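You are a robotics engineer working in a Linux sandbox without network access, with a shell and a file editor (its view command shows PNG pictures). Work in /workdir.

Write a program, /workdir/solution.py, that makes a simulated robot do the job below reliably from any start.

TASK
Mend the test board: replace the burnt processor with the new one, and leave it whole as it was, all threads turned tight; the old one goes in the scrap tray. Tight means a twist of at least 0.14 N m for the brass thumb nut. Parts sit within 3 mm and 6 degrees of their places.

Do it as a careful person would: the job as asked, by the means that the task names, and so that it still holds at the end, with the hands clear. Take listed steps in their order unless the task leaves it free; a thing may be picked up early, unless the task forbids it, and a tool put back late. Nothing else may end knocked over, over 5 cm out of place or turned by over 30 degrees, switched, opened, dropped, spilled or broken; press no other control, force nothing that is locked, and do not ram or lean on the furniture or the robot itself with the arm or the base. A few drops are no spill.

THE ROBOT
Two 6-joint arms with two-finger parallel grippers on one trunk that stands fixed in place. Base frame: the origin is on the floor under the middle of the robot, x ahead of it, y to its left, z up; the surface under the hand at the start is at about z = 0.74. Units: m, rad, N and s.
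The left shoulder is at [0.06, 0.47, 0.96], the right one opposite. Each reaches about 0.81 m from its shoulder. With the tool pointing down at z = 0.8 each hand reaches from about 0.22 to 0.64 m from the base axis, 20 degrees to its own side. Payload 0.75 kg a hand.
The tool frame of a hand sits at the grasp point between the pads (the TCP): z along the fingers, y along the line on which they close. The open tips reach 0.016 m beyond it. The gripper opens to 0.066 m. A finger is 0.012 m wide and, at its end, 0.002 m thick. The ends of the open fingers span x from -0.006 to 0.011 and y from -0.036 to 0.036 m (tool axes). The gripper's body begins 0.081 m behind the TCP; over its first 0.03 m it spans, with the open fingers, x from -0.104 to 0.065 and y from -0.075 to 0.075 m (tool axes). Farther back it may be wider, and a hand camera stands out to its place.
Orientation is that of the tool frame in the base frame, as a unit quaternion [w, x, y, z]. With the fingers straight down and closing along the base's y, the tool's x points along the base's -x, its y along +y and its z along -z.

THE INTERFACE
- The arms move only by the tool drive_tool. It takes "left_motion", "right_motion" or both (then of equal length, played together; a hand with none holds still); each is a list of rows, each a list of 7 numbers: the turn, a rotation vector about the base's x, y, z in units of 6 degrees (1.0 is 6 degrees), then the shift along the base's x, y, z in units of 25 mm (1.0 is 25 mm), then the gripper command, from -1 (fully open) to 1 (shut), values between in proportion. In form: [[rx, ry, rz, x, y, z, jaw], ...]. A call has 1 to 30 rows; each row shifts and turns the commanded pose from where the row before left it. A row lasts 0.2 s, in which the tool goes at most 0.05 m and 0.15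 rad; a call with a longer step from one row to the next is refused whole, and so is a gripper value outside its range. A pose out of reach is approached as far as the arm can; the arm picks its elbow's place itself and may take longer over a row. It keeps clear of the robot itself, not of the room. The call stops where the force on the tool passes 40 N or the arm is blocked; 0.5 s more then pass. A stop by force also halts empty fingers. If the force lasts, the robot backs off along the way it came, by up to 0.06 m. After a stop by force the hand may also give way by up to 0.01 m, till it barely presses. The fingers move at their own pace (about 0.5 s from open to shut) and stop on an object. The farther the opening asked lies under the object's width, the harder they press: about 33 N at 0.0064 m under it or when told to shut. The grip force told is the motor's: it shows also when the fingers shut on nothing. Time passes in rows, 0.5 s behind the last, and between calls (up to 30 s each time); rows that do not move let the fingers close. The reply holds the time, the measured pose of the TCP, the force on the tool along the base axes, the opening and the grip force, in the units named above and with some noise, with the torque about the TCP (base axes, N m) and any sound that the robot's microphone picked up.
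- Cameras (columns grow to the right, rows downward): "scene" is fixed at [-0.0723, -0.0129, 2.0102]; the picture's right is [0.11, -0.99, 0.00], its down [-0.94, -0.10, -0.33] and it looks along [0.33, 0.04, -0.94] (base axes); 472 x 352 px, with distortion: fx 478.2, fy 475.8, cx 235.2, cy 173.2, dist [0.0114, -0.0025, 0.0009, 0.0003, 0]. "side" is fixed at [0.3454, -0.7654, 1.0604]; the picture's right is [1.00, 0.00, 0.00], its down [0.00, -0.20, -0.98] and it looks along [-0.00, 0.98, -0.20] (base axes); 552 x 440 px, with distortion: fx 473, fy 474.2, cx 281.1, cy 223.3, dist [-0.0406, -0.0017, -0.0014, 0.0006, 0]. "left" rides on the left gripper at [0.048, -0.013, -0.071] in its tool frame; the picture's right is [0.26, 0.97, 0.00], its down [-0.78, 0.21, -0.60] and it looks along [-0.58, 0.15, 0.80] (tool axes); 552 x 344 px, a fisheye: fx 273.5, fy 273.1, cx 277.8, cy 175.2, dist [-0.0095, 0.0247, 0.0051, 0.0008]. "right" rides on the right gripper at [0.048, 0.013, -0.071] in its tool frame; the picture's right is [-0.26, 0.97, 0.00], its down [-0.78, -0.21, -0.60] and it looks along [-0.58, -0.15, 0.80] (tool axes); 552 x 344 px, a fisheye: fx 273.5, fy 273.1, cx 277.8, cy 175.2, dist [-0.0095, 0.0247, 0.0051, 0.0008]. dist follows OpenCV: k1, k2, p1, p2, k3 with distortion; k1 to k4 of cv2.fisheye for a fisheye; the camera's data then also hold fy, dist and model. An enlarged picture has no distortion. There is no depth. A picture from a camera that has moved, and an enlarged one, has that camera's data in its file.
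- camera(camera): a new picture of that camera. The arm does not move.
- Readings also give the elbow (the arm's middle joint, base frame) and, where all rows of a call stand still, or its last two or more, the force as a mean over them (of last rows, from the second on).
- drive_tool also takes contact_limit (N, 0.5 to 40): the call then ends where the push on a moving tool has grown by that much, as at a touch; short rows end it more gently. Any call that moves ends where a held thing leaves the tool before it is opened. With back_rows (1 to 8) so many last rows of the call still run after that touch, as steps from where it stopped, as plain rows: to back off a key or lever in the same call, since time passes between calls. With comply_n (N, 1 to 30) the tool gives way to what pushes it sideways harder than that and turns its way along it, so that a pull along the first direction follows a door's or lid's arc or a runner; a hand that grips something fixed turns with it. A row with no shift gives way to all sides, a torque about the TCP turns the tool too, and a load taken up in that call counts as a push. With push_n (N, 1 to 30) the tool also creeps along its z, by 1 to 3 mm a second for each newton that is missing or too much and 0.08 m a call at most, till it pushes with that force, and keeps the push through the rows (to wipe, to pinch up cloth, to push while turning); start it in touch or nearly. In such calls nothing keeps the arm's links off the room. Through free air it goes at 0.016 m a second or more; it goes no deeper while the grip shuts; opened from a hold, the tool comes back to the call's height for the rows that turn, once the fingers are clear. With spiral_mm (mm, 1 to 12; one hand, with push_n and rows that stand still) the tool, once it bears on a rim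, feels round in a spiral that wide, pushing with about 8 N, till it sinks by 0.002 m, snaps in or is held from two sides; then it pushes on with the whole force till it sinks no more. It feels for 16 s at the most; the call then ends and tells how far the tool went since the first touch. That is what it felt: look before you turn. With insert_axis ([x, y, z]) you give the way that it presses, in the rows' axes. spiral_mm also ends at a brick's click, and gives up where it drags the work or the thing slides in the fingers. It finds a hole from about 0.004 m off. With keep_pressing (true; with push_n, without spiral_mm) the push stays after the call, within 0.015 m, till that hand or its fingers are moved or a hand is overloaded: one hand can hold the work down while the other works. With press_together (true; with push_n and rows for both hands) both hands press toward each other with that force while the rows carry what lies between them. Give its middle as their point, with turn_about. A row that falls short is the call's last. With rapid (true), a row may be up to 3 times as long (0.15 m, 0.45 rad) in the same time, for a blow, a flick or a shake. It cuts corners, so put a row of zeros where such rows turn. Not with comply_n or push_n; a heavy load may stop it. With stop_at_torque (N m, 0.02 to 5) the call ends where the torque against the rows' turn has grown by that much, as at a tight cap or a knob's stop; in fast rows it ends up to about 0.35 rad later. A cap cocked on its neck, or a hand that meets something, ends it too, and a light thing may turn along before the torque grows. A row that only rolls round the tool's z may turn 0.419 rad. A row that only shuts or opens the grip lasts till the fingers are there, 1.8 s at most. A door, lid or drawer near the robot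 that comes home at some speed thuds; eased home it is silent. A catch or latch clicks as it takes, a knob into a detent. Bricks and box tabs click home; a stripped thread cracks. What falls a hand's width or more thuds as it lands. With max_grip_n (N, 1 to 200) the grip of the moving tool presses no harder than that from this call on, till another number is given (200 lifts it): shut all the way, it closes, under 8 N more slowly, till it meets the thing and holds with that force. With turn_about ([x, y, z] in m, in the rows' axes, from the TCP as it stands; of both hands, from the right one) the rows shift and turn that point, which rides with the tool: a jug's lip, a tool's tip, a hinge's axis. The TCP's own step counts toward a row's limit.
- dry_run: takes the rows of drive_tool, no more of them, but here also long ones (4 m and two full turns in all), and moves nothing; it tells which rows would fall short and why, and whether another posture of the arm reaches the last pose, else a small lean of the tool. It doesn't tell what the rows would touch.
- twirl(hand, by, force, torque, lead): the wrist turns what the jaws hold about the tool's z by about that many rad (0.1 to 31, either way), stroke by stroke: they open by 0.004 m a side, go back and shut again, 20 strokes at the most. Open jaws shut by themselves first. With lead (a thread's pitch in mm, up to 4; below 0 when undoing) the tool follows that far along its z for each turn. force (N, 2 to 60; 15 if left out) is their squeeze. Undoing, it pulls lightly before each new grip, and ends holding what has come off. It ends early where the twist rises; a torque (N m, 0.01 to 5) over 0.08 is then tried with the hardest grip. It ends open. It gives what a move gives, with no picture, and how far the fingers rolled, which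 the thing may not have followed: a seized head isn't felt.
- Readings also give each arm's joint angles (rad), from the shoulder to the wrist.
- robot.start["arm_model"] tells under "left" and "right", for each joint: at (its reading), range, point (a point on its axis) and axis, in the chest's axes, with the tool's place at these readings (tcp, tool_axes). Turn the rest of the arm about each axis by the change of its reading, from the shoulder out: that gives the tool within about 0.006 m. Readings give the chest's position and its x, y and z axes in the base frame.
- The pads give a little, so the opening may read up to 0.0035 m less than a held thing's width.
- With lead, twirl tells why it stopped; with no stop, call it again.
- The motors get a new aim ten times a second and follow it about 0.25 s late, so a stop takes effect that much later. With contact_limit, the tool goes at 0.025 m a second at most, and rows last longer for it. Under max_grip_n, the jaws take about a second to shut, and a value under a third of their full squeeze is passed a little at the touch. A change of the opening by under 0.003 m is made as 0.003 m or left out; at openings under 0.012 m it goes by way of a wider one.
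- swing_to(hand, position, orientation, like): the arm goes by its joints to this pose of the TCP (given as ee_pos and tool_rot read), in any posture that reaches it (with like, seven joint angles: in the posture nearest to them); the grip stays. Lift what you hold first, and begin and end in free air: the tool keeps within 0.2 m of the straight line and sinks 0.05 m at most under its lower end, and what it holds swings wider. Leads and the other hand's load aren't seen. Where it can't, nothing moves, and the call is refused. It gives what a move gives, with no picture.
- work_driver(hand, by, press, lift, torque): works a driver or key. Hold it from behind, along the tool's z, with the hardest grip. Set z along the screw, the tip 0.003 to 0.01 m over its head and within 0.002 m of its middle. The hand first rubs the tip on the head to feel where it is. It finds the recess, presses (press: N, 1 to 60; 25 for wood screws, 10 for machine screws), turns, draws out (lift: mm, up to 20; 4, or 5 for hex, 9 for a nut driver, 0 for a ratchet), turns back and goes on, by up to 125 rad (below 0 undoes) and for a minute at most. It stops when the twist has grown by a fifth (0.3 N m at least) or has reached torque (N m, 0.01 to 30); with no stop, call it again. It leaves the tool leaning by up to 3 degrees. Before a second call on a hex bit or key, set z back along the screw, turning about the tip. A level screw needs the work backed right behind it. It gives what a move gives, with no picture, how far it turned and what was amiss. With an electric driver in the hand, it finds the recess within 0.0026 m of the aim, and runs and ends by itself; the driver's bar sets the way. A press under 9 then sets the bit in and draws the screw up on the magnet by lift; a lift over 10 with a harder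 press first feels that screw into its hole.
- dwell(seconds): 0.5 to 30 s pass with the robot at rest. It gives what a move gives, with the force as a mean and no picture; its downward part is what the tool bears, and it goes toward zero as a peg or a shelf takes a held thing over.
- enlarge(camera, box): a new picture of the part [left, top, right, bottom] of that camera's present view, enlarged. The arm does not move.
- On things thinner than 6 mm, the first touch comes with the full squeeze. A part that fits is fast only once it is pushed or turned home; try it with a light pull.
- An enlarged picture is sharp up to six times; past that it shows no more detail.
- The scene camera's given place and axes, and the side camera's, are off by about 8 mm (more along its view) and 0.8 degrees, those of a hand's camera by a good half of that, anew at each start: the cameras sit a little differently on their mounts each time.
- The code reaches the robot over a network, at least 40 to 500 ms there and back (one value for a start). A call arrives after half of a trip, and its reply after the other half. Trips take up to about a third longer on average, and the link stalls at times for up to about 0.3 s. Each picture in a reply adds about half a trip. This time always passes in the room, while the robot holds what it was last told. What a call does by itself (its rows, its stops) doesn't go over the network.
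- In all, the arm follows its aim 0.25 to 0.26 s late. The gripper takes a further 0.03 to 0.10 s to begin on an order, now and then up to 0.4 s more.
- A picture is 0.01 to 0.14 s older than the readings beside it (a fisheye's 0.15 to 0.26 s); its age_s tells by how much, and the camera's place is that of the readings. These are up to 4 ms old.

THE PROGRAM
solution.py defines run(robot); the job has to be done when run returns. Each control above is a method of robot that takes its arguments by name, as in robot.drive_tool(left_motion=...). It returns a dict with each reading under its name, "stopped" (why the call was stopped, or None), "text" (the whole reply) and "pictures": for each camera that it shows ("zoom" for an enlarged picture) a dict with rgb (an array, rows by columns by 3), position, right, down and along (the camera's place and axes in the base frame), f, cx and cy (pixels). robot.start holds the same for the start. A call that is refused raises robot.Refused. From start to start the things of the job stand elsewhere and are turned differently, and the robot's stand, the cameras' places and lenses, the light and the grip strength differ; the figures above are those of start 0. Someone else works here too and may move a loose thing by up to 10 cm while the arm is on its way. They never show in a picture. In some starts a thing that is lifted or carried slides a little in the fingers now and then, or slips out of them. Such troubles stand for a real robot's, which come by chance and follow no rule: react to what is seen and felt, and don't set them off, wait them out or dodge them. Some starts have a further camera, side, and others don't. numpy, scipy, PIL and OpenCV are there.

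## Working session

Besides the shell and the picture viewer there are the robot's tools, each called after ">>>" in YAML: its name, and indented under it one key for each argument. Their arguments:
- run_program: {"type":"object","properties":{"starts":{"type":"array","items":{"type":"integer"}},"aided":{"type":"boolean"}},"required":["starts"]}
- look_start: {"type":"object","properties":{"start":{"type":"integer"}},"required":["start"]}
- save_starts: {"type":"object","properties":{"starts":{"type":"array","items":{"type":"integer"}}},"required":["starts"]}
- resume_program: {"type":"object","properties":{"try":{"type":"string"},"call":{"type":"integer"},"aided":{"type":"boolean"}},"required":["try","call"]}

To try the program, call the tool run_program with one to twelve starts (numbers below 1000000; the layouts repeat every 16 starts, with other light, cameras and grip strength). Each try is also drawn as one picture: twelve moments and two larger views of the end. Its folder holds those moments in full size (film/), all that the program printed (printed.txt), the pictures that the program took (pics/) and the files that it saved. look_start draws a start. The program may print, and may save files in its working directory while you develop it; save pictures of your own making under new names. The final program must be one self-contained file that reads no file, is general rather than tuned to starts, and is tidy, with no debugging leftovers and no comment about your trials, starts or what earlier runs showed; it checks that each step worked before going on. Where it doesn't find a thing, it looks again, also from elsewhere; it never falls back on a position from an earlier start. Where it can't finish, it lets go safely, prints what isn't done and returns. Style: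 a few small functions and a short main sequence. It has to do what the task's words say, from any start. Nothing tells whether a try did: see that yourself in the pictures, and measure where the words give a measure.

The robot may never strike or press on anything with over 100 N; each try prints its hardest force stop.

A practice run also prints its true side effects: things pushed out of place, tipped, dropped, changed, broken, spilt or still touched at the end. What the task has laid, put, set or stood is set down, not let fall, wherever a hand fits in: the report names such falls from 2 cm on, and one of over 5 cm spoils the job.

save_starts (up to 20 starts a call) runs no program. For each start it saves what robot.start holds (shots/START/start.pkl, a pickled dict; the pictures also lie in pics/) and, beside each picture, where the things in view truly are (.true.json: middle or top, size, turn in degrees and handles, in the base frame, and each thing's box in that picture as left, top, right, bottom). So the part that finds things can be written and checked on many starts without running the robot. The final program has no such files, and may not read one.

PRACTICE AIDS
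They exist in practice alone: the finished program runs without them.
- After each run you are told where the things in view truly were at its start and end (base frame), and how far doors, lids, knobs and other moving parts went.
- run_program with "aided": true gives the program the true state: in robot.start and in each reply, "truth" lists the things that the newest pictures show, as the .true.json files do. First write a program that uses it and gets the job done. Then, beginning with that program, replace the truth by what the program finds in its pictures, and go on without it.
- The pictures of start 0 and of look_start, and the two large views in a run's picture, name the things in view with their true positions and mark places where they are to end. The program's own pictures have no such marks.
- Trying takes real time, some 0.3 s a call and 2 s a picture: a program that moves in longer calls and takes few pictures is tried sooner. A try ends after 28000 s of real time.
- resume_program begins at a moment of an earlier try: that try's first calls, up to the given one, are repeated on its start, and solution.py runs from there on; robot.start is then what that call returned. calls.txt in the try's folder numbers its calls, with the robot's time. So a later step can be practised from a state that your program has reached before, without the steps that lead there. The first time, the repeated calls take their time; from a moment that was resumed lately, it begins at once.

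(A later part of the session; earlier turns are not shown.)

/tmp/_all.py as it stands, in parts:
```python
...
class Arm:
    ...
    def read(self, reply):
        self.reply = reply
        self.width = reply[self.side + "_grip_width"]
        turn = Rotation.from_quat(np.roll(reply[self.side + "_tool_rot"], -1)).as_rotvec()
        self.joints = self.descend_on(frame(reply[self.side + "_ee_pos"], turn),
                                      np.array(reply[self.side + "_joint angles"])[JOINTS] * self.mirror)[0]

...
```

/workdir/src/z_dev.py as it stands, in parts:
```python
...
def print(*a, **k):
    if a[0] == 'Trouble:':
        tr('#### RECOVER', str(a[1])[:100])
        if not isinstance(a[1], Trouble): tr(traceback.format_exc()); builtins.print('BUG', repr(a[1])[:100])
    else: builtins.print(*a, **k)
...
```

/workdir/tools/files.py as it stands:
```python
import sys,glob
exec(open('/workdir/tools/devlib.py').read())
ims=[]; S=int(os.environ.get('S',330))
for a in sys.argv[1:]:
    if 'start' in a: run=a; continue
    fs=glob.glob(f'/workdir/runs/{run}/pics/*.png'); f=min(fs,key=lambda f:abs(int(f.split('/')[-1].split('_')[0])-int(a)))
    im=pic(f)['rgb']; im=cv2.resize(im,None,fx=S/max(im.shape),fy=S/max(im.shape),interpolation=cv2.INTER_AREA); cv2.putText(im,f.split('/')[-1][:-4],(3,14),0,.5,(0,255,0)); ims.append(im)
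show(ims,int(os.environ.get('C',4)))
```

```bash
cd /workdir && awk '$1>=300 && $1<=335' runs/071_start214/trace.txt | cut -c1-190 | tail -14; echo; awk '$1>=1957 && $1<=2085' runs/071_start214/trace.txt | grep -v "set_aside\|find:" | cut -c1-170 | head -42
```

```text
 304 comes_off: False r [ -0.9 -60.4  63.1] y-156.7 t178.9 F[-5.7 -5.3 -0.2] w20.0 g33.1
 310 fit: right nut [ -0.1 -60.2  41.7] y0.0 t0.4 d[-0.1 -0.2 -0.5] m0.92 of 1 T:(-37,136,0 y164 t0) (0,-60,41 y219 t0)
 314 close_on: r [ -0.1 -60.5  64.1] y-129.2 t178.9 F[-10.1  -9.3   0.6] w20.2 g32.2
 314 regrip: z42.02
 316 roll: q2.89 lag -10 T-0.06 z64.6 w20.0
 318 comes_off: False r [ -0.3 -60.3  64.7] y-156.8 t178.8 F[6.5 6.  3.2] w20.0 g32.8
 324 fit: right nut [ -0.1 -60.2  42.5] y0.0 t0.5 d[-0.1 -0.2 -0.5] m0.91 of 1 T:(-37,136,0 y164 t0) (0,-60,42 y189 t0)
 326 close_on: r [ -0.2 -60.4  65.8] y-128.8 t178.7 F[7.  6.5 2.5] w20.2 g32.7
 326 regrip: z42.75
 327    !! [drive_tool] stopped in row 27 (right hand): the force on the tool passed its limit at 40 N (the readin
 328    xx drive: stopped in row 27 (right hand): the force on the tool passed its limit at 40 N (the readings are from after the stop); the commanded pose is now the measured one
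 328    xx roll: stopped in row 27 (right hand): the force on the tool passed its limit at 40 N (the readings are from after the stop); the commanded pose is now the measured one
 328 #### RECOVER stopped in row 27 (right hand): the force on the tool passed its limit at 40 N (the readings are fro
 335 find: scrap tray [  -4.5 -175.1    0. ] y77.5 t0.0 T:(-5,-175,0 y-13 t0)

1957 #### DROP new processor from [-107.  -143.8   34.6] y-8.6 t0.1  T:(-106,-142,0 y-9 t0)
1968 fit: new processor [-105.9 -142.8   -0.5] y-8.7 t1.7 d[ 0.2 -0.1 -0.5] m1.00 of 1 T:(-106,-142,0 y-9 t0)
1973 locate: FAILED
1974 fit: new processor [-105.7 -142.8   -0.5] y-9.0 t0.8 d[0.2 0.  0.1] m0.85 of 1 T:(-106,-142,0 y-9 t0)
1982 trim: 8 calls, miss [ 0.  -0.2 -0.3]
1989 sink: 0.7,0.6,11.8 0.6,0.3,10.6 0.3,0.2,8.1 -1.0,-1.0,5.6 0.0,0.1,5.2 0.2,0.3,5.2 0.3,0.3,5.2 F13.2
1989 lower: r [-102.4 -143.    17.4] y-8.7 t180.0 F[-7.5 -6.1 13.2] w31.5 g0.0 off [0.3 0.3 0.2]
1991 close_on: r [-102.3 -142.7   17.3] y-8.8 t180.0 F[-1.4 -1.5  7.8] w27.7 g32.7
1993 fit: new processor [-104.7 -141.7   34.4] y-9.2 t1.5 d[ 0.7 -0.3 -0.5] m0.85 of 15 T:(-105,-141,35 y-8 t0)
1993 check_hold: [ 2.5 -0.2 18.2] tilt [-1.4  0.3]
2000 fit: new processor [-1.1  0.7 42.7] y-0.3 t0.9 d[-0.3  0.   0.5] m0.77 of 15 T:(-1,1,41 y1 t2)
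2000 check_hold: [ 2.8 -0.1 17.7] tilt [-2.8  0.5]
2004 fit: new processor [-0.7 -2.  26.1] y0.1 t0.7 d[0.  0.  0.1] m0.73 of 15 T:(-1,-2,25 y1 t3)
2004 check_hold: [ 2.8 -0.1 17.6] tilt [-3.1  0.7]
2014 sink: -0.7,-0.8,10.6 -0.5,-0.2,9.7 0.0,-0.1,7.4 0.0,0.0,7.4 0.0,-0.1,7.3 0.1,-0.1,6.5 0.2,0.0,6.6 F9.0
2014 lower: r [ 2.1 -0.1 37.3] y0.6 t177.0 F[-7.7 -8.4  9. ] w27.7 g32.7 off [0.2 0.  0.6]
2020 fit: new processor [-0.  -0.3 19.5] y-0.4 t2.3 d[-0.  -0.3  0.5] m0.84 of 1 T:(0,0,19 y0 t0)
2020 #### RECOVER the new processor does not sit in its place
2036 fit: new processor [-0.1 -0.2 20. ] y-0.0 t1.0 d[-0.4 -0.   1.3] m0.89 of 1 T:(0,0,19 y0 t0)
2042 fit: new processor [-0.3 -0.4 19.5] y-0.0 t0.5 d[-0.2 -0.2 -0.5] m0.79 of 1 T:(0,0,19 y0 t0)
2051 sink: -1.4,-0.8,10.2 -2.7,-1.6,5.3 -1.3,-0.1,5.1 -1.3,0.1,5.1 -1.3,-0.0,5.2 -1.3,-0.0,5.1 F10.9
2051 lower: r [ 1.  -0.8 37.2] y0.0 t178.0 F[-0.6 -0.1 10.9] w33.2 g1.5 off [-1.3 -0.   0.1]
2053 close_on: r [ 1.2  0.2 37.4] y-0.1 t177.7 F[-8.9 -8.2  7. ] w27.7 g33.5
2055 fit: new processor [ 0.4  0.5 45.8] y-0.4 t0.6 d[ 1.  -0.  -0.5] m0.91 of 3 T:(0,0,46 y0 t0)
2055 check_hold: [ 1.  -0.1 18.3] tilt [-1.6  1.2]
2060 fit: new processor [ 0.8 -0.8 45. ] y-0.1 t0.2 d[ 0.3 -0.1 -0.3] m0.83 of 15 T:(0,-1,45 y0 t0)
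2060 check_hold: [ 0.8 -0.3 18.6] tilt [-1.7  1.1]
2064 fit: new processor [-0.1 -1.6 26.7] y-0.4 t2.6 d[0.4 0.1 0. ] m0.87 of 15 T:(-1,-2,26 y0 t1)
2064 check_hold: [ 0.4 -0.1 18.6] tilt [-3.9  1.9]
2072 trim: 8 calls, miss [-0.3 -0.1  0.2]
2079 sink: -1.1,-1.3,12.4 -1.3,-1.7,10.2 0.1,-0.0,8.9 0.2,-0.1,6.7 0.3,-0.0,6.7 0.5,-0.0,6.7 0.7,-0.0,6.3 F12.3
2079 lower: r [-0.2 -0.5 37.9] y0.7 t175.3 F[ 6.4  6.4 12.3] w27.7 g33.4 off [ 0.7 -0.   0.3]
2085 fit: new processor [ 0.4 -0.1 19.6] y0.2 t2.3 d[ 0.4 -0.1  0.6] m0.81 of 1 T:(0,0,19 y1 t0)
2085 #### RECOVER the new processor does not sit in its place
```

```bash
cd /workdir && awk '$1>=458 && $1<=722' runs/071_start217/trace.txt | grep -v "check_hold\|find: scrap" | cut -c1-150 | head -56
```

```text
 458 #### DROP burnt processor from [-36.5 -46.6  55.7] y26.3 t0.1  T:(-45,-61,13 y32 t168)
 462 find: burnt processor [-41.  -64.4   4.4] y33.4 t180.0 T:(-45,-61,13 y32 t168)
 463 find: burnt processor [-41.  -64.5   4.4] y33.2 t180.0 T:(-45,-61,13 y32 t168)
 464 set_aside: burnt processor [-143.5  -76.5    0. ] y-0.0 t0.0
 470 fit: burnt processor [-43.5 -61.2  20.2] y32.1 t168.5 d[-3.5  3.3 15.8] m0.90 of 1 T:(-45,-61,13 y32 t168)
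 476 fit: burnt processor [-44.  -61.2  21.3] y32.0 t168.3 d[-0.4 -0.   1.1] m0.91 of 1 T:(-45,-61,13 y32 t168)
 485 trim: 9 calls, miss [-0.3  0.4  1.3]
 496 sink: -0.7,1.9,19.5 -0.2,0.6,16.0 0.7,-0.2,14.4 0.1,-0.1,12.3 -0.6,-0.1,11.4 -0.7,0.2,9.8 -0.5,-0.1,8.7 -1.3,-0.2,7.1 -0.8,0.7,4.0 -0.7,0.7,4.0 -
 496 lower: l [-40.4 -62.6  34.2] y-57.5 t168.0 F[-9.6 13.3 11.2] w44.3 g1.2 off [-0.9  0.6 -1. ]
 498 close_on: l [-39.7 -64.1  35.2] y-57.5 t168.3 F[ 1.3 -1.6  8.2] w36.4 g32.9
 500 fit: burnt processor [-44.2 -60.5  52.4] y31.5 t168.7 d[ 1.2 -1.4  0.5] m0.90 of 1 T:(-45,-60,44 y32 t169)
 505 fit: burnt processor [   6.2 -190.5   38.6] y34.5 t163.5 d[ 0.2 -0.3 -0.2] m0.90 of 1 T:(6,-190,28 y34 t163)
 506 fit: scrap tray [  12.9 -202.3   -1. ] y-56.2 t0.6 d[ 0.6 -2.  -1. ] m0.84 of 1 T:(12,-200,0 y34 t0)
 508 fit: burnt processor [   6.3 -189.5   46.3] y34.4 t163.2 d[ 0.  -0.  -0.1] m0.91 of 1 T:(6,-189,36 y34 t162)
 513 fit: burnt processor [   5.9 -189.7   40.6] y34.0 t163.0 d[-0. -0.  0.] m0.90 of 1 T:(5,-189,31 y34 t162)
 515 fit: burnt processor [   5.1 -190.2   18.6] y33.7 t163.8 d[-0.   0.   0.1] m0.90 of 1 T:(5,-190,9 y33 t163)
 520 sink: -1.3,1.4,7.0 -1.3,1.4,4.5 -0.4,0.3,4.6 0.6,-1.1,4.7 1.0,-1.6,4.7 F7.4
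 520 lower: l [   6.  -191.7   26.2] y-56.7 t161.3 F[ 1.2 -2.3  7.4] w36.4 g32.9 off [ 1.  -1.6 -1.3]
 528 find: burnt processor [   8.  -194.4    7. ] y33.3 t180.0 T:(7,-193,3 y33 t162)
 529 find: burnt processor [   7.9 -194.4    7. ] y33.7 t180.0 T:(7,-193,3 y33 t162)
 530 find: burnt processor [   8.  -194.3    7. ] y33.7 t180.0 T:(7,-193,3 y33 t162)
 531 set_aside: burnt processor [-145.   -76.5    0. ] y-0.0 t0.0
 550 calibrate: right [ 0.1 -0.1 -0.  -0.2  1.3  0.7] [ 5.3  3.3  0.5 -0.3  0.3 -0. ]
 556 fit: burnt processor [   7.5 -192.9    7.6] y33.3 t178.7 d[-0.7 -0.2  0.5] m0.94 of 1 T:(7,-193,3 y33 t162)
 561 locate: FAILED
 562 fit: burnt processor [   7.7 -193.4    8. ] y33.2 t178.9 d[ 0.2 -0.5  0.4] m0.94 of 1 T:(7,-193,3 y33 t162)
 572 sink: -0.2,-0.4,10.0 -0.8,-1.2,6.7 -0.1,0.3,5.8 -1.0,-0.1,3.2 -1.0,-0.2,2.9 -0.9,-0.1,2.9 -0.9,-0.1,2.8 F12.2
 572 lower: r [   9.5 -191.7   20.2] y33.5 t178.8 F[ -9.  -10.3  12.2] w43.6 g0.0 off [-0.9 -0.2 -2.2]
 574 close_on: r [   9.9 -190.7   20.3] y33.2 t178.9 F[-4.3 -5.7  4.9] w36.4 g33.0
 576 fit: burnt processor [   7.2 -192.8   40.1] y33.4 t178.9 d[0.6 0.3 0. ] m0.93 of 1 T:(7,-193,36 y33 t180)
 581 fit: burnt processor [-147.2  -76.9   30. ] y0.1 t179.6 d[-0.4  0.1  0.5] m0.93 of 1 T:(-148,-77,26 y0 t179)
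 583 fit: burnt processor [-147.   -79.4   10.4] y0.0 t179.3 d[0. 0. 0.] m0.94 of 1 T:(-148,-79,6 y0 t180)
 588 sink: -1.6,-2.2,10.9 -1.3,-1.4,7.5 -1.2,-1.9,5.7 -0.9,-1.0,5.6 -0.5,-0.4,5.7 F13.6
 588 lower: r [-142.6  -76.9   15.9] y0.1 t179.4 F[-4.3 -8.6 13.6] w36.4 g32.9 off [-0.5 -0.4 -0.3]
 595 find: burnt processor [-145.4  -75.6    4.4] y-0.0 t180.0 T:(-145,-75,0 y0 t180)
 596 set_aside: burnt processor [-73.  190.5   0. ] y-0.0 t0.0
 602 fit: burnt processor [-145.5  -75.3    4.6] y0.2 t178.8 d[-0.1  0.6  0.2] m0.93 of 1 T:(-145,-75,0 y0 t180)
 608 fit: FAIL burnt processor [-145.5  -75.3    4.6] y0.2 t178.8 d[0. 0. 0.] m0.00 of 1 T:(-208,-83,0 y1 t180)
 608 #### RECOVER the burnt processor is not as it should be
 618 find: burnt processor [-208.2  -83.5    4.4] y-0.0 t180.0 T:(-208,-83,0 y1 t180)
 619 find: burnt processor [-207.9  -83.5    4.4] y-0.0 t180.0 T:(-208,-83,0 y1 t180)
 620 set_aside: burnt processor [-142.  -78.    0.] y-0.0 t0.0
 626 fit: burnt processor [-202.4  -83.     1.9] y-0.0 t154.8 d[ 1.  -0.2 -2.5] m0.82 of 25 T:(-208,-83,0 y1 t180)
 631 locate: FAILED
 632 fit: FAIL burnt processor [-205.9  -83.     2.2] y-0.5 t154.8 d[-3.6 -0.   0.2] m0.47 of 1 T:(-208,-83,0 y1 t180)
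 632 #### RECOVER the burnt processor is not as it should be
 640 find: burnt processor [-207.7  -83.5    4.4] y0.9 t180.0 T:(-208,-83,0 y1 t180)
 641 find: burnt processor [-207.9  -83.2    4.4] y-0.0 t180.0 T:(-208,-83,0 y1 t180)
 642 set_aside: burnt processor [-142.  -75.    0.] y-0.0 t0.0
 647 locate: FAILED
 649 fit: burnt processor [-207.8  -83.8    4.5] y0.8 t179.9 d[0.7 0.4 0.1] m0.92 of 1 T:(-208,-83,0 y1 t180)
 652    !! [drive_tool] None left hand out of reach, approached as far as the arm can=row 5 (row 5: the arm would meet the robot's body; short by 0.00
 654 locate: FAILED
 655 fit: burnt processor [-208.3  -84.2    4.3] y0.9 t179.9 d[-0.5 -0.4 -0.2] m0.92 of 1 T:(-208,-83,0 y1 t180)
 658 #### RECOVER the left hand is held back
 666 find: burnt processor [-207.8  -83.4    4.4] y-0.0 t180.0 T:(-208,-83,0 y1 t180)
```

```bash
cd /workdir && cat > tools/pushes.py <<'EOF'
import pickle,glob,numpy as np
out=[]
for f in sorted(glob.glob('runs/0[4-9]*/log.pkl')):
    try: L=pickle.load(open(f,'rb'))
    except Exception: continue
    last={}
    for n,name,kw,r in L:
        T=r.get('truth') or []
        if not T: continue
        for key in ('new processor','burnt processor','brass thumb nut','scrap tray','finned aluminium block'):
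            P=[np.array(t['centre']) for t in T if t['name']==key and 'centre' in t]
            if not P: continue
            if key in last and n-last[key][0]<14 and len(P)==len(last[key][1]):
                for p in P:
                    d=[np.linalg.norm((p-q)[:2]) for q in last[key][1]]
                    old=[q for q in last[key][1] if min(np.linalg.norm((q-x)[:2]) for x in P)>0.02]
                    grips=[e[3].get(s+'_grip_width',1) for e in L[max(0,last[key][0]-L[0][0]-2):n-L[0][0]+1] for s in ('left','right')]
                    if min(d)>0.02 and old and old[0][2]<0.76 and p[2]<0.76 and min(grips)>0.03 and not (key[0]=='f' and min(grips)<0.06): out.append((f[5:-8],n,key[:9],(old[0][:2]*1000).round().astype(int).tolist(),(p[:2]*1000).round().astype(int).tolist()))
            last[key]=(n,P)
for o in out: print(*o)
EOF
python3 tools/pushes.py; echo; grep -h -A1 "fit: new processor" runs/0[5-7]*/trace.txt | grep -B1 "==== step 6\|does not sit in\|DROP" | grep "fit: new" | awk '{print}' | sed 's/.*processor //; s/ d\[.*\] m/ m/; s/ of 1//' | awk '{t=$0; sub(/.*\] y[^ ]* t/,"",t); split(t,a," "); if (a[1]>1.4 || $0 !~ /,19 y-?[01] t0/) print; else n++} END{print n, "others with t<=1.4"}'
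```

```text
040_start1 720 brass thu [271, 315] [234, 359]
044_start10 472 burnt pro [296, 39] [323, 88]
044_start2 741 brass thu [331, 309] [310, 221]
046_start10 506 burnt pro [293, 41] [318, 89]
046_start3 706 brass thu [252, 239] [249, 142]
071_start217 605 burnt pro [267, 37] [204, 29]

[ 0.3 -0.2 19.1] y0.3 t2.0 m0.81 T:(0,0,19 y0 t0)
[-0.3 -0.4 19.1] y0.7 t1.8 m0.85 T:(0,0,19 y0 t0)
[ 0.1 -0.2 19.6] y-0.4 t2.5 m0.82 T:(0,0,19 y0 t0)
[-0.  -0.3 19.5] y-0.4 t2.3 m0.84 T:(0,0,19 y0 t0)
[ 0.4 -0.1 19.6] y0.2 t2.3 m0.81 T:(0,0,19 y1 t0)
[-0.1 -0.1 19.6] y0.5 t2.3 m0.85 T:(0,0,19 y1 t0)
[ 0.6 -0.3 19.6] y-0.3 t2.4 m0.83 T:(0,0,19 y0 t0)
[ 0.4 -0.4 19.3] y-0.4 t2.2 m0.84 T:(0,0,19 y0 t0)
40 others with t<=1.4
```

```bash
cd /workdir && cat > tools/minx.py <<'EOF'
import pickle,glob,numpy as np
n=0
for f in sorted(glob.glob('runs/0[4-9]*/log.pkl')):
    try: L=pickle.load(open(f,'rb'))
    except Exception: continue
    n+=1; best={}; chip=[]
    for k,name,kw,r in L:
        for t in r.get('truth') or []:
            if t['name'] in ('new processor','burnt processor','brass thumb nut','scrap tray','finned aluminium block') and 'centre' in t and t['centre'][2]<.765:
                best[t['name']]=min(best.get(t['name'],[9]),list(t['centre'][:2]))
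                if t['name']=='new processor': chip.append((np.array(t['centre'][:2]),min(r.get(s+'_grip_width',1) for s in ('left','right'))))
    low={k[:7]:(np.array(v)*1000).round().astype(int).tolist() for k,v in best.items() if v[0]<0.24}
    drop='DROP' in open(f.replace('log.pkl','trace.txt')).read()
    if low: print(f[5:-8],'(drops)'*drop,low)
print(n)
EOF
python3 tools/minx.py; grep -H "robot's body" runs/05[123]*/trace.txt | cut -c1-200 | awk 'NR%14==1'; python3 tools/files.py 071_start217 620 700 >/dev/null; ls runs/071_start217/pics | grep png | sort -n | awk -F_ '$1>660 && $1<730' | tr '\n' ' '
```

```text
040_start1  {'brass t': [234, 359]}
050_start36  {'new pro': [237, 26]}
052_start77 (drops) {'finned ': [238, 212]}
071_start217 (drops) {'burnt p': [204, 29]}
101
runs/051_start61/trace.txt: 565    !! [drive_tool] stopped in row 20 (left hand): the arm was blocked (arm near the robot's body); the comman left hand out of reach, approached as far as the arm can=r
runs/051_start61/trace.txt: 638    !! [drive_tool] None left hand out of reach, approached as far as the arm can=row 1 (row 1: the arm would meet the robot's body; short by 0.01 m and 0.105 rad)
runs/052_start77/trace.txt:1379    !! [drive_tool] None left hand out of reach, approached as far as the arm can=row 1 (row 1: the arm would meet the robot's body; short by 0.003 m and 0.017 rad)
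runs/052_start77/trace.txt:1598    !! [drive_tool] None left hand out of reach, approached as far as the arm can=row 1 (row 1: the arm would meet the robot's body; short by 0.009 m and 0.0 rad)
runs/053_start77/trace.txt:  19    !! [dry_run] None left hand would fall short=row 20, 21, 22, 23, 24, 25, 26, 27, 28, 29, 30 (row 20: the arm would meet the robot's body; short by 0.003 m and 0.0 ra
runs/053_start77/trace.txt:  35 0.3 0 0.757 0.23500000000000001 left hand would fall short: row 20, 21, 22, 23, 24, 25, 26, 27, 28, 29, 30 (row 20: the arm would meet the robot's body; short by 0.003 
663_zoom.png 664_zoom.png 665_zoom.png 666_zoom.png 667_zoom.png 672_zoom.png 673_zoom.png 674_zoom.png 679_left.png 680_zoom.png 688_zoom.png 689_zoom.png 690_zoom.png 695_left.png 696_zoom.png 697_zoom.png 702_left.png 703_zoom.png 715_zoom.png 716_zoom.png 717_zoom.png 722_zoom.png 723_zoom.png 724_zoom.png 729_zoom.png 
```

```bash
cd /workdir && wc -l src/*.py && cat src/a_base.py && cat src/d_parts.py
```

```text
  137 src/a_base.py
  262 src/b_view.py
  334 src/c_arm.py
  370 src/d_parts.py
  290 src/e_hand.py
  332 src/f_job.py
  117 src/z_dev.py
 1842 total
"""Replace the burnt processor of the test board.

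All places are given in the board's frame: the origin lies under the middle of the socket,
x runs from the memory slots to the ports, y along the clamp bar, and z is the base's height.
The hand cameras track the print on the circuit board, which tells where the hands truly are.
"""
from collections import Counter
from contextlib import suppress
from copy import copy
from itertools import cycle, product

import cv2
import numpy as np
from numpy.linalg import inv, norm
from scipy.ndimage import map_coordinates
from scipy.optimize import least_squares
from scipy.spatial.transform import Rotation

MM = 0.001
DEG = np.pi / 180
TABLE = 0.740
PCB = 0.754
PCB_SIDE = 0.170
TIP = 0.016
OPEN = 0.066
STROKE = 2.9
UP = np.array([0.0, 0, 1])
WORKPLACE = np.array([0.38, 0.1, TABLE])  # this and the robot's own measures are in the base frame
PLATFORM_FRONT, PLATFORM_TOP, COLUMN = 0.172, 0.832, 0.085


class Trouble(Exception):
    """A step that did not work."""


# ---------------------------------------------------------------- geometry

def frame(place=(0, 0, 0), turn=(0, 0, 0)):
    pose = np.eye(4)
    pose[:3, :3] = cv2.Rodrigues(np.array(turn, float))[0]
    pose[:3, 3] = place
    return pose


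def frame_of_axes(place, axes):
    return frame(place, Rotation.from_matrix(np.transpose(axes)).as_rotvec())


def upright(x, y, z, yaw=0.0):
    return frame((x, y, z), (0, 0, yaw))


def downward(x, y, z, yaw=0.0):
    """The tool with its fingers straight down; at yaw 0 they close along y."""
    return upright(x, y, z, yaw) @ np.diag([-1.0, 1, -1, 1])


def nudged(pose, shift=(0, 0, 0), turn=(0, 0, 0)):
    """The pose shifted, and turned about its own origin, along the fixed axes."""
    moved = frame(turn=turn) @ pose
    moved[:3, 3] = pose[:3, 3] + shift
    return moved


def raised(pose, height, way=UP):
    return nudged(pose, way / way[2] * height)


def at_height(pose, height, way=UP):
    return raised(pose, height - pose[2, 3], way)


def apart(one, other):
    """How far two poses lie apart, seen from above."""
    return norm(one[:2, 3] - other[:2, 3])


def tilt_of(pose):
    return np.arccos(np.clip(pose[2, 2], -1, 1))


def gap(goal, pose):
    """The turn and the shift that lead from pose to goal."""
    turn = Rotation.from_matrix(goal[:3, :3] @ pose[:3, :3].T).as_rotvec()
    return np.r_[turn, goal[:3, 3] - pose[:3, 3]]


def carry(pose, points):
    return np.asarray(points) @ pose[:3, :3].T + pose[:3, 3]


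def yaw_of(pose):
    return np.arctan2(-pose[0, 1], pose[1, 1])


def wrapped(angle, period=2 * np.pi):
    return (angle + period / 2) % period - period / 2


def cuboid(length, width, low, high):
    return np.array([[x * length / 2, y * width / 2, z]
                     for z in (high, low) for x, y in ((1, 1), (-1, 1), (-1, -1), (1, -1))])


def cylinder(radius, low, high):
    angles = np.arange(24) * 15 * DEG
    return np.array([[radius * np.cos(a), radius * np.sin(a), z] for z in (high, low) for a in angles])


def overlap(moving, fixed, margin):
    """How far some convex solids must be raised to pass over others, with a margin sideways."""
    def plan(corners, rim):
        return cv2.convexHull(np.float32(corners[:, None, :2] + cuboid(rim, rim, 0, 0)[:4, :2]).reshape(-1, 2) / MM)

    tops = [(plan(corners, 2 * margin), corners[:, 2].max()) for corners in fixed]
    bottoms = [(plan(corners, 0), corners[:, 2].min()) for corners in moving]
    return max(top - bottom for one, top in tops for other, bottom in bottoms
               if cv2.intersectConvexConvex(one, other)[0] > 0)


def finger(width, side, length=0.02):
    """The corners of the end of a finger in the tool frame."""
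    tip = np.array([[x, y, 16] for x in (-1.5, 8.5) for y in (0, 1.6)]) * MM
    back = np.array([[x, y, -4] for x in (-8.5, 12.4) for y in (1.9, 10.6)]) * MM
    return (np.r_[tip, tip + (back - tip) * length / 0.02] + (0, width / 2, 0)) * (1, side, 1)


def gripper(width):
    """Points on the outer edges of the gripper in the tool frame: fingers, rail, motor, camera and its box."""
    half = width / 2 / MM
    edges = [[(x, half + 2, 16), (4 * x, half + 27, -55), (3 * x, 76, -80), (3 * x, 76, -100), (4 * x, 30, -200)]
             for x in (-7, 7)] + [[(50, 25, -70), (66, 25, -85), (25, 25, -105)],
                                  [(-60, 20, -118), (-97, 20, -98), (-110, 20, -120)]]
    points = np.concatenate([np.linspace(a, b, 6) for edge in edges for a, b in zip(edge, edge[1:])])
    return np.r_[points, points * (1, -1, 1)] * MM


# ---------------------------------------------------------------- the parts

BAR_TOP = 0.778
STUD_TOP = 0.784
STUDS = [upright(0, 0.06, BAR_TOP), upright(0, -0.06, BAR_TOP)]
SOCKET = upright(0, 0, 0.759)
SEAT = upright(0, 0, 0.763)
SLOT = frame((0, 0, 6 * MM))
TRAY_FLOOR = 0.744
FIXTURES = [cuboid(length, width, TABLE, top) + (x, y, 0) for x, y, length, width, top in (
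    (0, 0, 4, 4, TABLE), (0, 0, 0.2, 0.2, 0.746), (0, 0, PCB_SIDE, PCB_SIDE, PCB),  # bench, plate, circuit board
    (-0.067, 0, 0.019, 0.148, 0.762), (0.056, 0, 0.012, 0.1, 0.764), (0.077, 0, 0.024, 0.156, 0.776),  # its fittings
    *((x, y, 0.011, 0.011, 0.771) for x in (-0.029, 0.029) for y in (-0.029, 0.029)),  # the block's guides
    *((0, y, 0.006, 0.006, STUD_TOP) for y in (-0.06, 0.06)))]


def on_board(pose):
    return abs(pose[:2, 3]).max() < 0.11


def on_stud(pose):
    return min(apart(pose, stud) for stud in STUDS) < 5 * MM


def log_colours(rgb):
    return 100 * np.moveaxis(np.log(np.maximum(rgb, 0) + 10), -1, 0)


def greenness(rgb):
    red, green, blue = log_colours(rgb)
    return np.maximum(green - np.maximum(red, blue), 0)


def yellowness(rgb):
    red, green, blue = log_colours(rgb)
    return np.maximum(np.minimum(red, green) - blue, 0)


def brassiness(rgb):
    """Yellowness that allows for glare, in which brass turns pale."""
    return yellowness(rgb) * np.interp(rgb[..., :2].min(-1), (200, 240), (1, 3))


def lightness(rgb):
    return log_colours(rgb).mean(0)


def steepness(rgb, sigma):
    return np.max([np.hypot(*np.gradient(blurred(colour, sigma))) for colour in log_colours(rgb)], 0)


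def best_match(image, pattern):
    """How well a pattern fits an image at best, and the row and column of its middle there."""
    scores = cv2.matchTemplate(np.float32(image), np.float32(pattern), cv2.TM_CCOEFF_NORMED)
    _, top, _, (col, row) = cv2.minMaxLoc(scores)
    return top, (row + pattern.shape[0] // 2, col + pattern.shape[1] // 2)


class Part:
    """A loose thing. Its frame lies in the middle of its underside; pose is where it was last seen.

    A fallen one is tipped about its y axis: by a quarter turn it lies on its side, by half a turn on its head.
    """
    centre = np.eye(4)
    depth = stout = sink = 0.0
    leeway, least_match, signs = 3.5 * MM, 0.5, [1]
    sway, tilts = 8, [(0, 0, 0), (0.4, 0, 0), (-0.4, 0, 0), (0, 0.4, 0), (0, -0.4, 0)]

    def __init__(self, name, pose):
        self.name, self.pose = name, pose
        self.misses, self.decoys = Counter(), []

    def solids(self, pose):
        return [carry(pose, self.body)]

    def ground(self, pose=None):
        """The place on which it rests."""
        corners = carry(self.pose if pose is None else pose, self.body)
        return upright(*(corners.min(0) + corners.max(0))[:2] / 2, max(corners[:, 2].min(), TABLE))

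    def tipping(self):
        return 0.0

    def tipped(self, place, tipping):
        """Its pose when it rests with its centre over this place."""
        pose = place @ frame(turn=(0, tipping, 0)) @ inv(self.centre)
        return raised(pose, place[2, 3] - carry(pose, self.body)[:, 2].min())

    def laid(self, place):
        return self.tipped(place, self.tipping())

    def handicap(self, choice):
        return self.misses[choice]

    def route(self, target):
        """To and from the board it goes round a corner: not over the tray, and squarely over the board's edge."""
        near, far = sorted((self.pose[:2, 3], target[:2, 3]), key=norm)
        corner = nudged(target, np.r_[(min(near[0], far[0]), near[1]) - target[:2, 3], 0])
        return [corner, target] if on_board(self.pose) != on_board(target) else [target]

    def singled_out(self, view):
        return view

    def patches(self, view, places, tint, level, size):
        """The poses of the patches that have a colour, and about this size, both below and above the part's middle."""
        mask = np.all([blurred(tint(view.flatten(places + (0, 0, self.middle + up))), 1.0) > level
                       for up in {-self.depth, self.depth}], 0)
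        return [pose for pose, length, width, fill in blobs(mask, places, 5, self.stout)
                if abs(length - size[0]) < size[2] and abs(width - size[1]) < size[2] and fill > 0.6]

    def fit(self, view, pose, spread, axes, hidden):
        """The pose at which the part's edges fit the picture, within a spread along some axes, and how well they do."""
        def moved(x):
            return axes @ frame(x[:3], x[3:]) @ inv(axes) @ pose

        view = view.scaled(norm(pose[:3, 3] - view.pose[:3, 3]) / view.focus[0] / self.grain)
        score = blurred(self.tint(self.singled_out(view).rgb), 1.0)
        score[cv2.dilate(view.silhouette(hidden), np.ones((7, 7))) > 0] = np.nan
        x, match = fit_outlines([sign * score for sign, _ in zip(cycle(self.signs), self.faces)],
                                lambda x: [view.project(carry(moved(x), face)) for face in self.faces],
                                np.multiply(spread, [MM] * 3 + [DEG] * 3), self.reaches)
        return moved(x), match


class Nut(Part):
    head, boss = cylinder(10.75 * MM, 8 * MM, 21 * MM), cylinder(5.5 * MM, 0, 8 * MM)
    centre = frame((0, 0, 14.5 * MM))
    body = np.r_[head, boss]
    middle, depth, top, radius = 14 * MM, 5 * MM, 21 * MM, 11 * MM
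    grain, reaches = 0.25 * MM, (12, 7, 4, 2)
    outline = np.array([[0.0, 0.0]])
    width, opening, least_match = 20.5 * MM, 34 * MM, 0.38
    stout, sway, tilts = 7 * MM, 2, [(0, 0, 0)]
    leans, topple = np.radians([37, 47]), np.pi / 2

    def __init__(self, name, pose, tray):
        super().__init__(name, pose)
        self.tray = tray

    def tint(self, rgb):
        return np.minimum(yellowness(rgb), 50) if self.lies() else rgb[..., :2].min(-1) - rgb[..., 2]

    def lies(self):
        return self.tipping() == np.pi / 2

    def tipping(self):
        return round(tilt_of(self.pose) / (np.pi / 2)) * np.pi / 2

    @property
    def faces(self):
        return [self.head, self.boss if self.lies() else self.head[24:] if self.tipping() else self.head[:24]]

    @property
    def sink(self):
        return 5 * MM if self.tipping() else 0.0

    @property
    def grips(self):
        if self.lies():
            return [self.grip(np.pi / 2, yaw * DEG, lean * DEG) for yaw in (0, 180, 90, 270) for lean in (0, 25, -25)]
        return [self.grip(self.tipping(), yaw * DEG) for yaw in range(0, 360, 45)]

    def handicap(self, choice):
        """A lying nut is taken aslant, or by its ends, only where there is no room beside it."""
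        return self.misses[choice] + self.lies() * (0.7 * (choice % 3 > 0) + 1.2 * (choice > 5))

    def grip(self, tipping, yaw=0.0, lean=0.0):
        """The grip round the head in which the tool points down when the nut is tipped by this angle."""
        offset = (-3 * MM, 0, -11.5 * MM) if tipping else (0, 0, -9 * MM)
        return self.centre @ frame(turn=(0, -tipping, 0)) @ downward(0, 0, 0, yaw) @ frame(turn=(0, lean, 0)) @ frame(offset)

    def singled_out(self, view):
        """The picture without the tray, which is as yellow as the nut."""
        return view.without(view.silhouette(self.tray.solids(self.tray.pose)) > 0)

    def attitude(self, view, spot):
        """An upright nut shows its plain top; a fallen one is told by its silhouette."""
        face = lightness(view.flatten(grid(raised(spot, self.top), 6 * MM, MM / 4)))
        if on_stud(spot) or np.percentile(np.hypot(*np.gradient(blurred(face, 1))), 95) < 5.3:
            return spot
        near = view.silhouette([carry(spot, cylinder(17 * MM, 0, self.top))])
        mask = near & (blurred(yellowness(view.rgb), 1.5) > 20)
        middle = np.argwhere(mask).mean(0)

        def likeness(pose):
            drawn = view.silhouette([carry(pose, self.head), carry(pose, self.boss)])
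            drawn = np.roll(drawn, np.rint(middle - np.argwhere(drawn).mean(0)).astype(int), (0, 1))
            return (mask & drawn).sum() / (mask | drawn).sum()

        lying = [self.tipped(spot @ upright(0, 0, 0, yaw) @ frame((2.5 * MM, 0, 0)), np.pi / 2)
                 for yaw in np.arange(36) * 10 * DEG]
        return max([self.tipped(spot, np.pi), *lying], key=likeness)

    def sight(self, view, places):
        view = self.singled_out(view)
        return [self.attitude(view, upright(*patch[:3, 3], yaw_of(self.pose)))
                for patch in self.patches(view, places, brassiness, 35, (0.023, 0.021, 0.009))]


class Tray(Part):
    body = cuboid(0.110, 0.085, 0, 22 * MM)
    faces = [body]
    middle, depth, top, radius = 13 * MM, 7 * MM, 22 * MM, 70 * MM
    grain, reaches, stout = 0.8 * MM, (12, 7, 4, 2), 45 * MM
    tint = staticmethod(yellowness)

    def sight(self, view, places):
        return self.patches(view, places, lambda rgb: yellowness(rgb) + 2 * greenness(rgb), 40, (0.109, 0.084, 0.016))


class Chip(Part):
    """At yaw 0 its gold corner lies toward -x, +y, as it does in the socket."""
    rim = np.array([[x, y, z] for z in (0, 1.6)
                    for x, y in ((1, 1), (-0.5, 1), (-1, 0.5), (-1, -1), (1, -1))]) * (18.85, 18.85, 1) * MM
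    lid = np.concatenate([cylinder(3.6 * MM, 1.6 * MM, 4.1 * MM)[::2] + corner for corner in cuboid(0.022, 0.022, 0, 0)[:4]])
    back = cuboid(37.7 * MM, 37.7 * MM, 0, 1.6 * MM)
    body = cuboid(38 * MM, 38 * MM, 0, 4.4 * MM)
    middle, top, radius = 1.6 * MM, 4.4 * MM, 27 * MM
    grain, reaches, signs = 0.18 * MM, (18, 10, 5, 2), [1, -1]
    outline = body[:4, :2] * 0.7
    sink, leeway = 5 * MM, 2 * MM
    leans, topple = np.radians([42, 62]), np.pi
    tint = staticmethod(greenness)

    def __init__(self, name, pose, burnt):
        super().__init__(name, pose)
        self.burnt = burnt

    def tipping(self):
        return np.pi * (tilt_of(self.pose) > 60 * DEG)

    @property
    def faces(self):
        return [self.back] if self.tipping() else [self.rim, self.lid]

    @property
    def width(self):
        """It is held by its lid, or by its rim when it lies upside down."""
        return (36.6 if self.tipping() else 28) * MM

    @property
    def opening(self):
        return (44 if self.tipping() else 32.5) * MM

    @property
    def grips(self):
        return [self.grip(self.tipping(), quarter * np.pi / 2) for quarter in range(4)]

    def grip(self, tipping, yaw=0.0):
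        """The grip in which the tool points down when the processor is tipped by this angle."""
        tips = frame((-7 * MM * np.sin(tipping), 0, self.middle), (0, -tipping, 0))
        return tips @ downward(0, 0, TIP, yaw) @ frame((-3 * MM, 0, 0))

    def route(self, target):
        """It is carried round the studs rather than high over them."""
        (x0, y0), (x1, y1) = self.pose[:2, 3], target[:2, 3]
        crossings = [(x0 + (x1 - x0) * (y - y0) / (y1 - y0), y) for y in (-0.06, 0.06) if (y - y0) * (y - y1) < 0]
        bends = [nudged(target, (np.copysign(0.045, x - 0.02) - x1, y - y1, 0)) for x, y in crossings if abs(x) < 0.045]
        return sorted(bends, key=lambda bend: apart(bend, self.pose)) + [target]

    def scorched(self, view, pose):
        """A burnt lid is darker than the green rim round it, a new one brighter."""
        rim = view.flatten(grid(raised(pose, self.middle), 18 * MM, MM / 2))
        lid = view.flatten(grid(raised(pose, self.top), 12 * MM, MM))
        green = rim[greenness(rim) >= np.percentile(greenness(rim), 75)]
        return np.percentile(lid[..., 1], 20) < 0.9 * np.median(green[:, 1])

    def keyed(self, view, pose):
        """The pose turned by the quarters that put the gold corner where it is seen."""
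        def gold(turned):
            return np.percentile(yellowness(view.flatten(grid(turned @ frame((-0.015, 0.015, MM)), 4 * MM, MM / 2))), 90)

        return max((pose @ upright(0, 0, 0, quarter * np.pi / 2) for quarter in range(4)), key=gold)

    def sight(self, view, places):
        """Upside down, both processors are green all over."""
        found = []
        for level in (14, 8):
            for pose in self.patches(view, places, greenness, level, (0.038, 0.035, 0.011)):
                if np.median(greenness(view.flatten(grid(raised(pose, self.top), 9 * MM, MM)))) > 14:
                    yaw = yaw_of(self.pose) + wrapped(yaw_of(pose) - yaw_of(self.pose), np.pi / 2)
                    found.append(self.tipped(upright(*pose[:3, 3], yaw), np.pi))
                elif self.scorched(view, pose) == self.burnt:
                    found.append(self.keyed(view, pose))
            if found:
                break
        return found


class Block(Part):
    """At yaw 0 its fins and the slot for the bar run along y."""
    faces = [cuboid(1.3 * MM, 58 * MM, 34 * MM, 34 * MM)[:4] + (side * (7.7 + 3.44 * fin) * MM, 0, 0)
             for side in (-1, 1) for fin in range(7)]
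    body = cuboid(58 * MM, 58 * MM, 0, 34 * MM)
    middle, top, radius = 34 * MM, 34 * MM, 41 * MM
    grain, reaches, least_match = 0.22 * MM, (5, 3, 2), 0.62
    grips = [downward(0, 0, 32 * MM, yaw) @ frame((-2.5 * MM, 0, 0)) for yaw in (-np.pi / 2, np.pi / 2)]
    outline = np.r_[body[:4, :2], [[0, 0.06], [0, -0.06], [0, 0]]]
    width, opening = 57.4 * MM, OPEN
    tint = staticmethod(lightness)

    def solids(self, pose):
        return [carry(pose, self.body), carry(pose @ SLOT, Bar.body)]

    def sight(self, view, places):
        """Look for the fins' tops at their last height, then higher and lower, and from close by also tilted."""
        size, step = spacing(places), 0.05 * (view.pose[2, 3] - 0.78)
        ups = sorted(np.arange(-6, 7) * step, key=abs) if step < 0.02 else [0]
        top = upright(*places.mean((0, 1)) + (0, 0, self.top), yaw_of(self.pose))
        best = self.search(view, [raised(top, up) for up in ups if TABLE + self.top - step < top[2, 3] + up < 0.825],
                           len(places) // 2 * size, size, np.arange(-90, 90, 1.5))
        if best[0] < 0.7 and step < 0.02:
            tilted = [raised(best[1], up, (view.pose - best[1])[:3, 3]) @ frame(turn=np.multiply(tilt, share))
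                      for up, share, tilt in product(ups, (0.5, 1, 1.5), self.tilts[1:])]
            best = self.search(view, tilted, 0.062, size, (-3, 0, 3), best)
        return [best[1] @ frame((0, 0, -self.top))] if best[0] > 0.35 else []

    def search(self, view, planes, half, size, yaws, best=(-1, None)):
        """How well the two groups of fins fit at best on one of these planes, and their pose there."""
        x, y = np.meshgrid(*(np.arange(-(reach // size), reach // size + 1) * size for reach in (0.017, 0.034)), indexing="ij")
        group = np.float32(np.cos(x * 2 * np.pi / (3.44 * MM)) * (abs(x) < 0.013) * (abs(y) < 0.029))
        middle, shift = round(half / size), round(0.018 / size)
        for plane in planes:
            light = lightness(view.flatten(grid(plane, half, size)))
            ridges = np.clip(blurred(light, 0.3 * MM / size) - blurred(light, 1.4 * MM / size), -15, 15)
            for yaw in yaws:
                turned = cv2.warpAffine(ridges, cv2.getRotationMatrix2D((middle, middle), -yaw, 1), ridges.shape)
                scores = cv2.matchTemplate(grainy(turned, 1), group, cv2.TM_CCOEFF_NORMED)
                scores = blurred(cv2.dilate(scores, np.ones((9, 17))), 3)
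                _, score, _, (col, row) = cv2.minMaxLoc(np.minimum(scores[:-2 * shift], scores[2 * shift:]))
                if score > best[0]:
                    offset = (np.array([row + shift, col]) + np.array(group.shape) // 2 - middle) * size
                    best = score, plane @ upright(0, 0, 0, yaw * DEG) @ frame((*offset, 0))
            if best[0] > 0.7:
                break
        return best


class Bar(Part):
    """It rides loosely in the block's slot."""
    body = cuboid(13 * MM, 136 * MM, 0, 9 * MM)
    faces = [body]
    top, radius = 9 * MM, 69 * MM
    grain, reaches, least_match = 0.35 * MM, (12, 7, 4, 2), 0.25

    def tint(self, rgb):
        return -log_colours(rgb).max(0)

    def slide(self, view, pose):
        """How far it lies along the slot from this pose, told by the edges of its ends and holes."""
        places = grid(np.eye(4), 0.096, MM / 4)[358:411]
        flat = view.flatten(carry(pose @ frame((0, 0, self.top)), places))
        edges = np.minimum(steepness(flat, 2.5), 6) * cv2.erode(np.uint8(flat.any(-1)), np.ones((13, 13)))
        x, y, _ = np.moveaxis(abs(places[12:-12, 104:-104]), -1, 0) / MM
        likeness, place = best_match(edges, np.exp(-np.minimum(abs(y - 68), abs(np.hypot(x, y - 60) - 2.7)) ** 2))
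        if likeness < 0.35:
            raise Trouble(f"the {self.name} is not in its slot")
        return places[place][1]


def free_room(view, places):
    """For each place, how far it lies inside the bare mat round the board."""
    flat = view.flatten(places)
    _, labels = cv2.connectedComponents(np.uint8((steepness(flat, 1.0) < 3.5) & flat.any(-1)), connectivity=4)
    beside = labels[abs(abs(places[..., :2]).max(-1) - 0.115) < 0.008]
    mat = cv2.morphologyEx((labels == np.bincount(beside[beside > 0]).argmax()).astype(np.uint8),
                           cv2.MORPH_CLOSE, np.ones((3, 3)))
    return depths(np.pad(mat, 1))[1:-1, 1:-1] * spacing(places)
```

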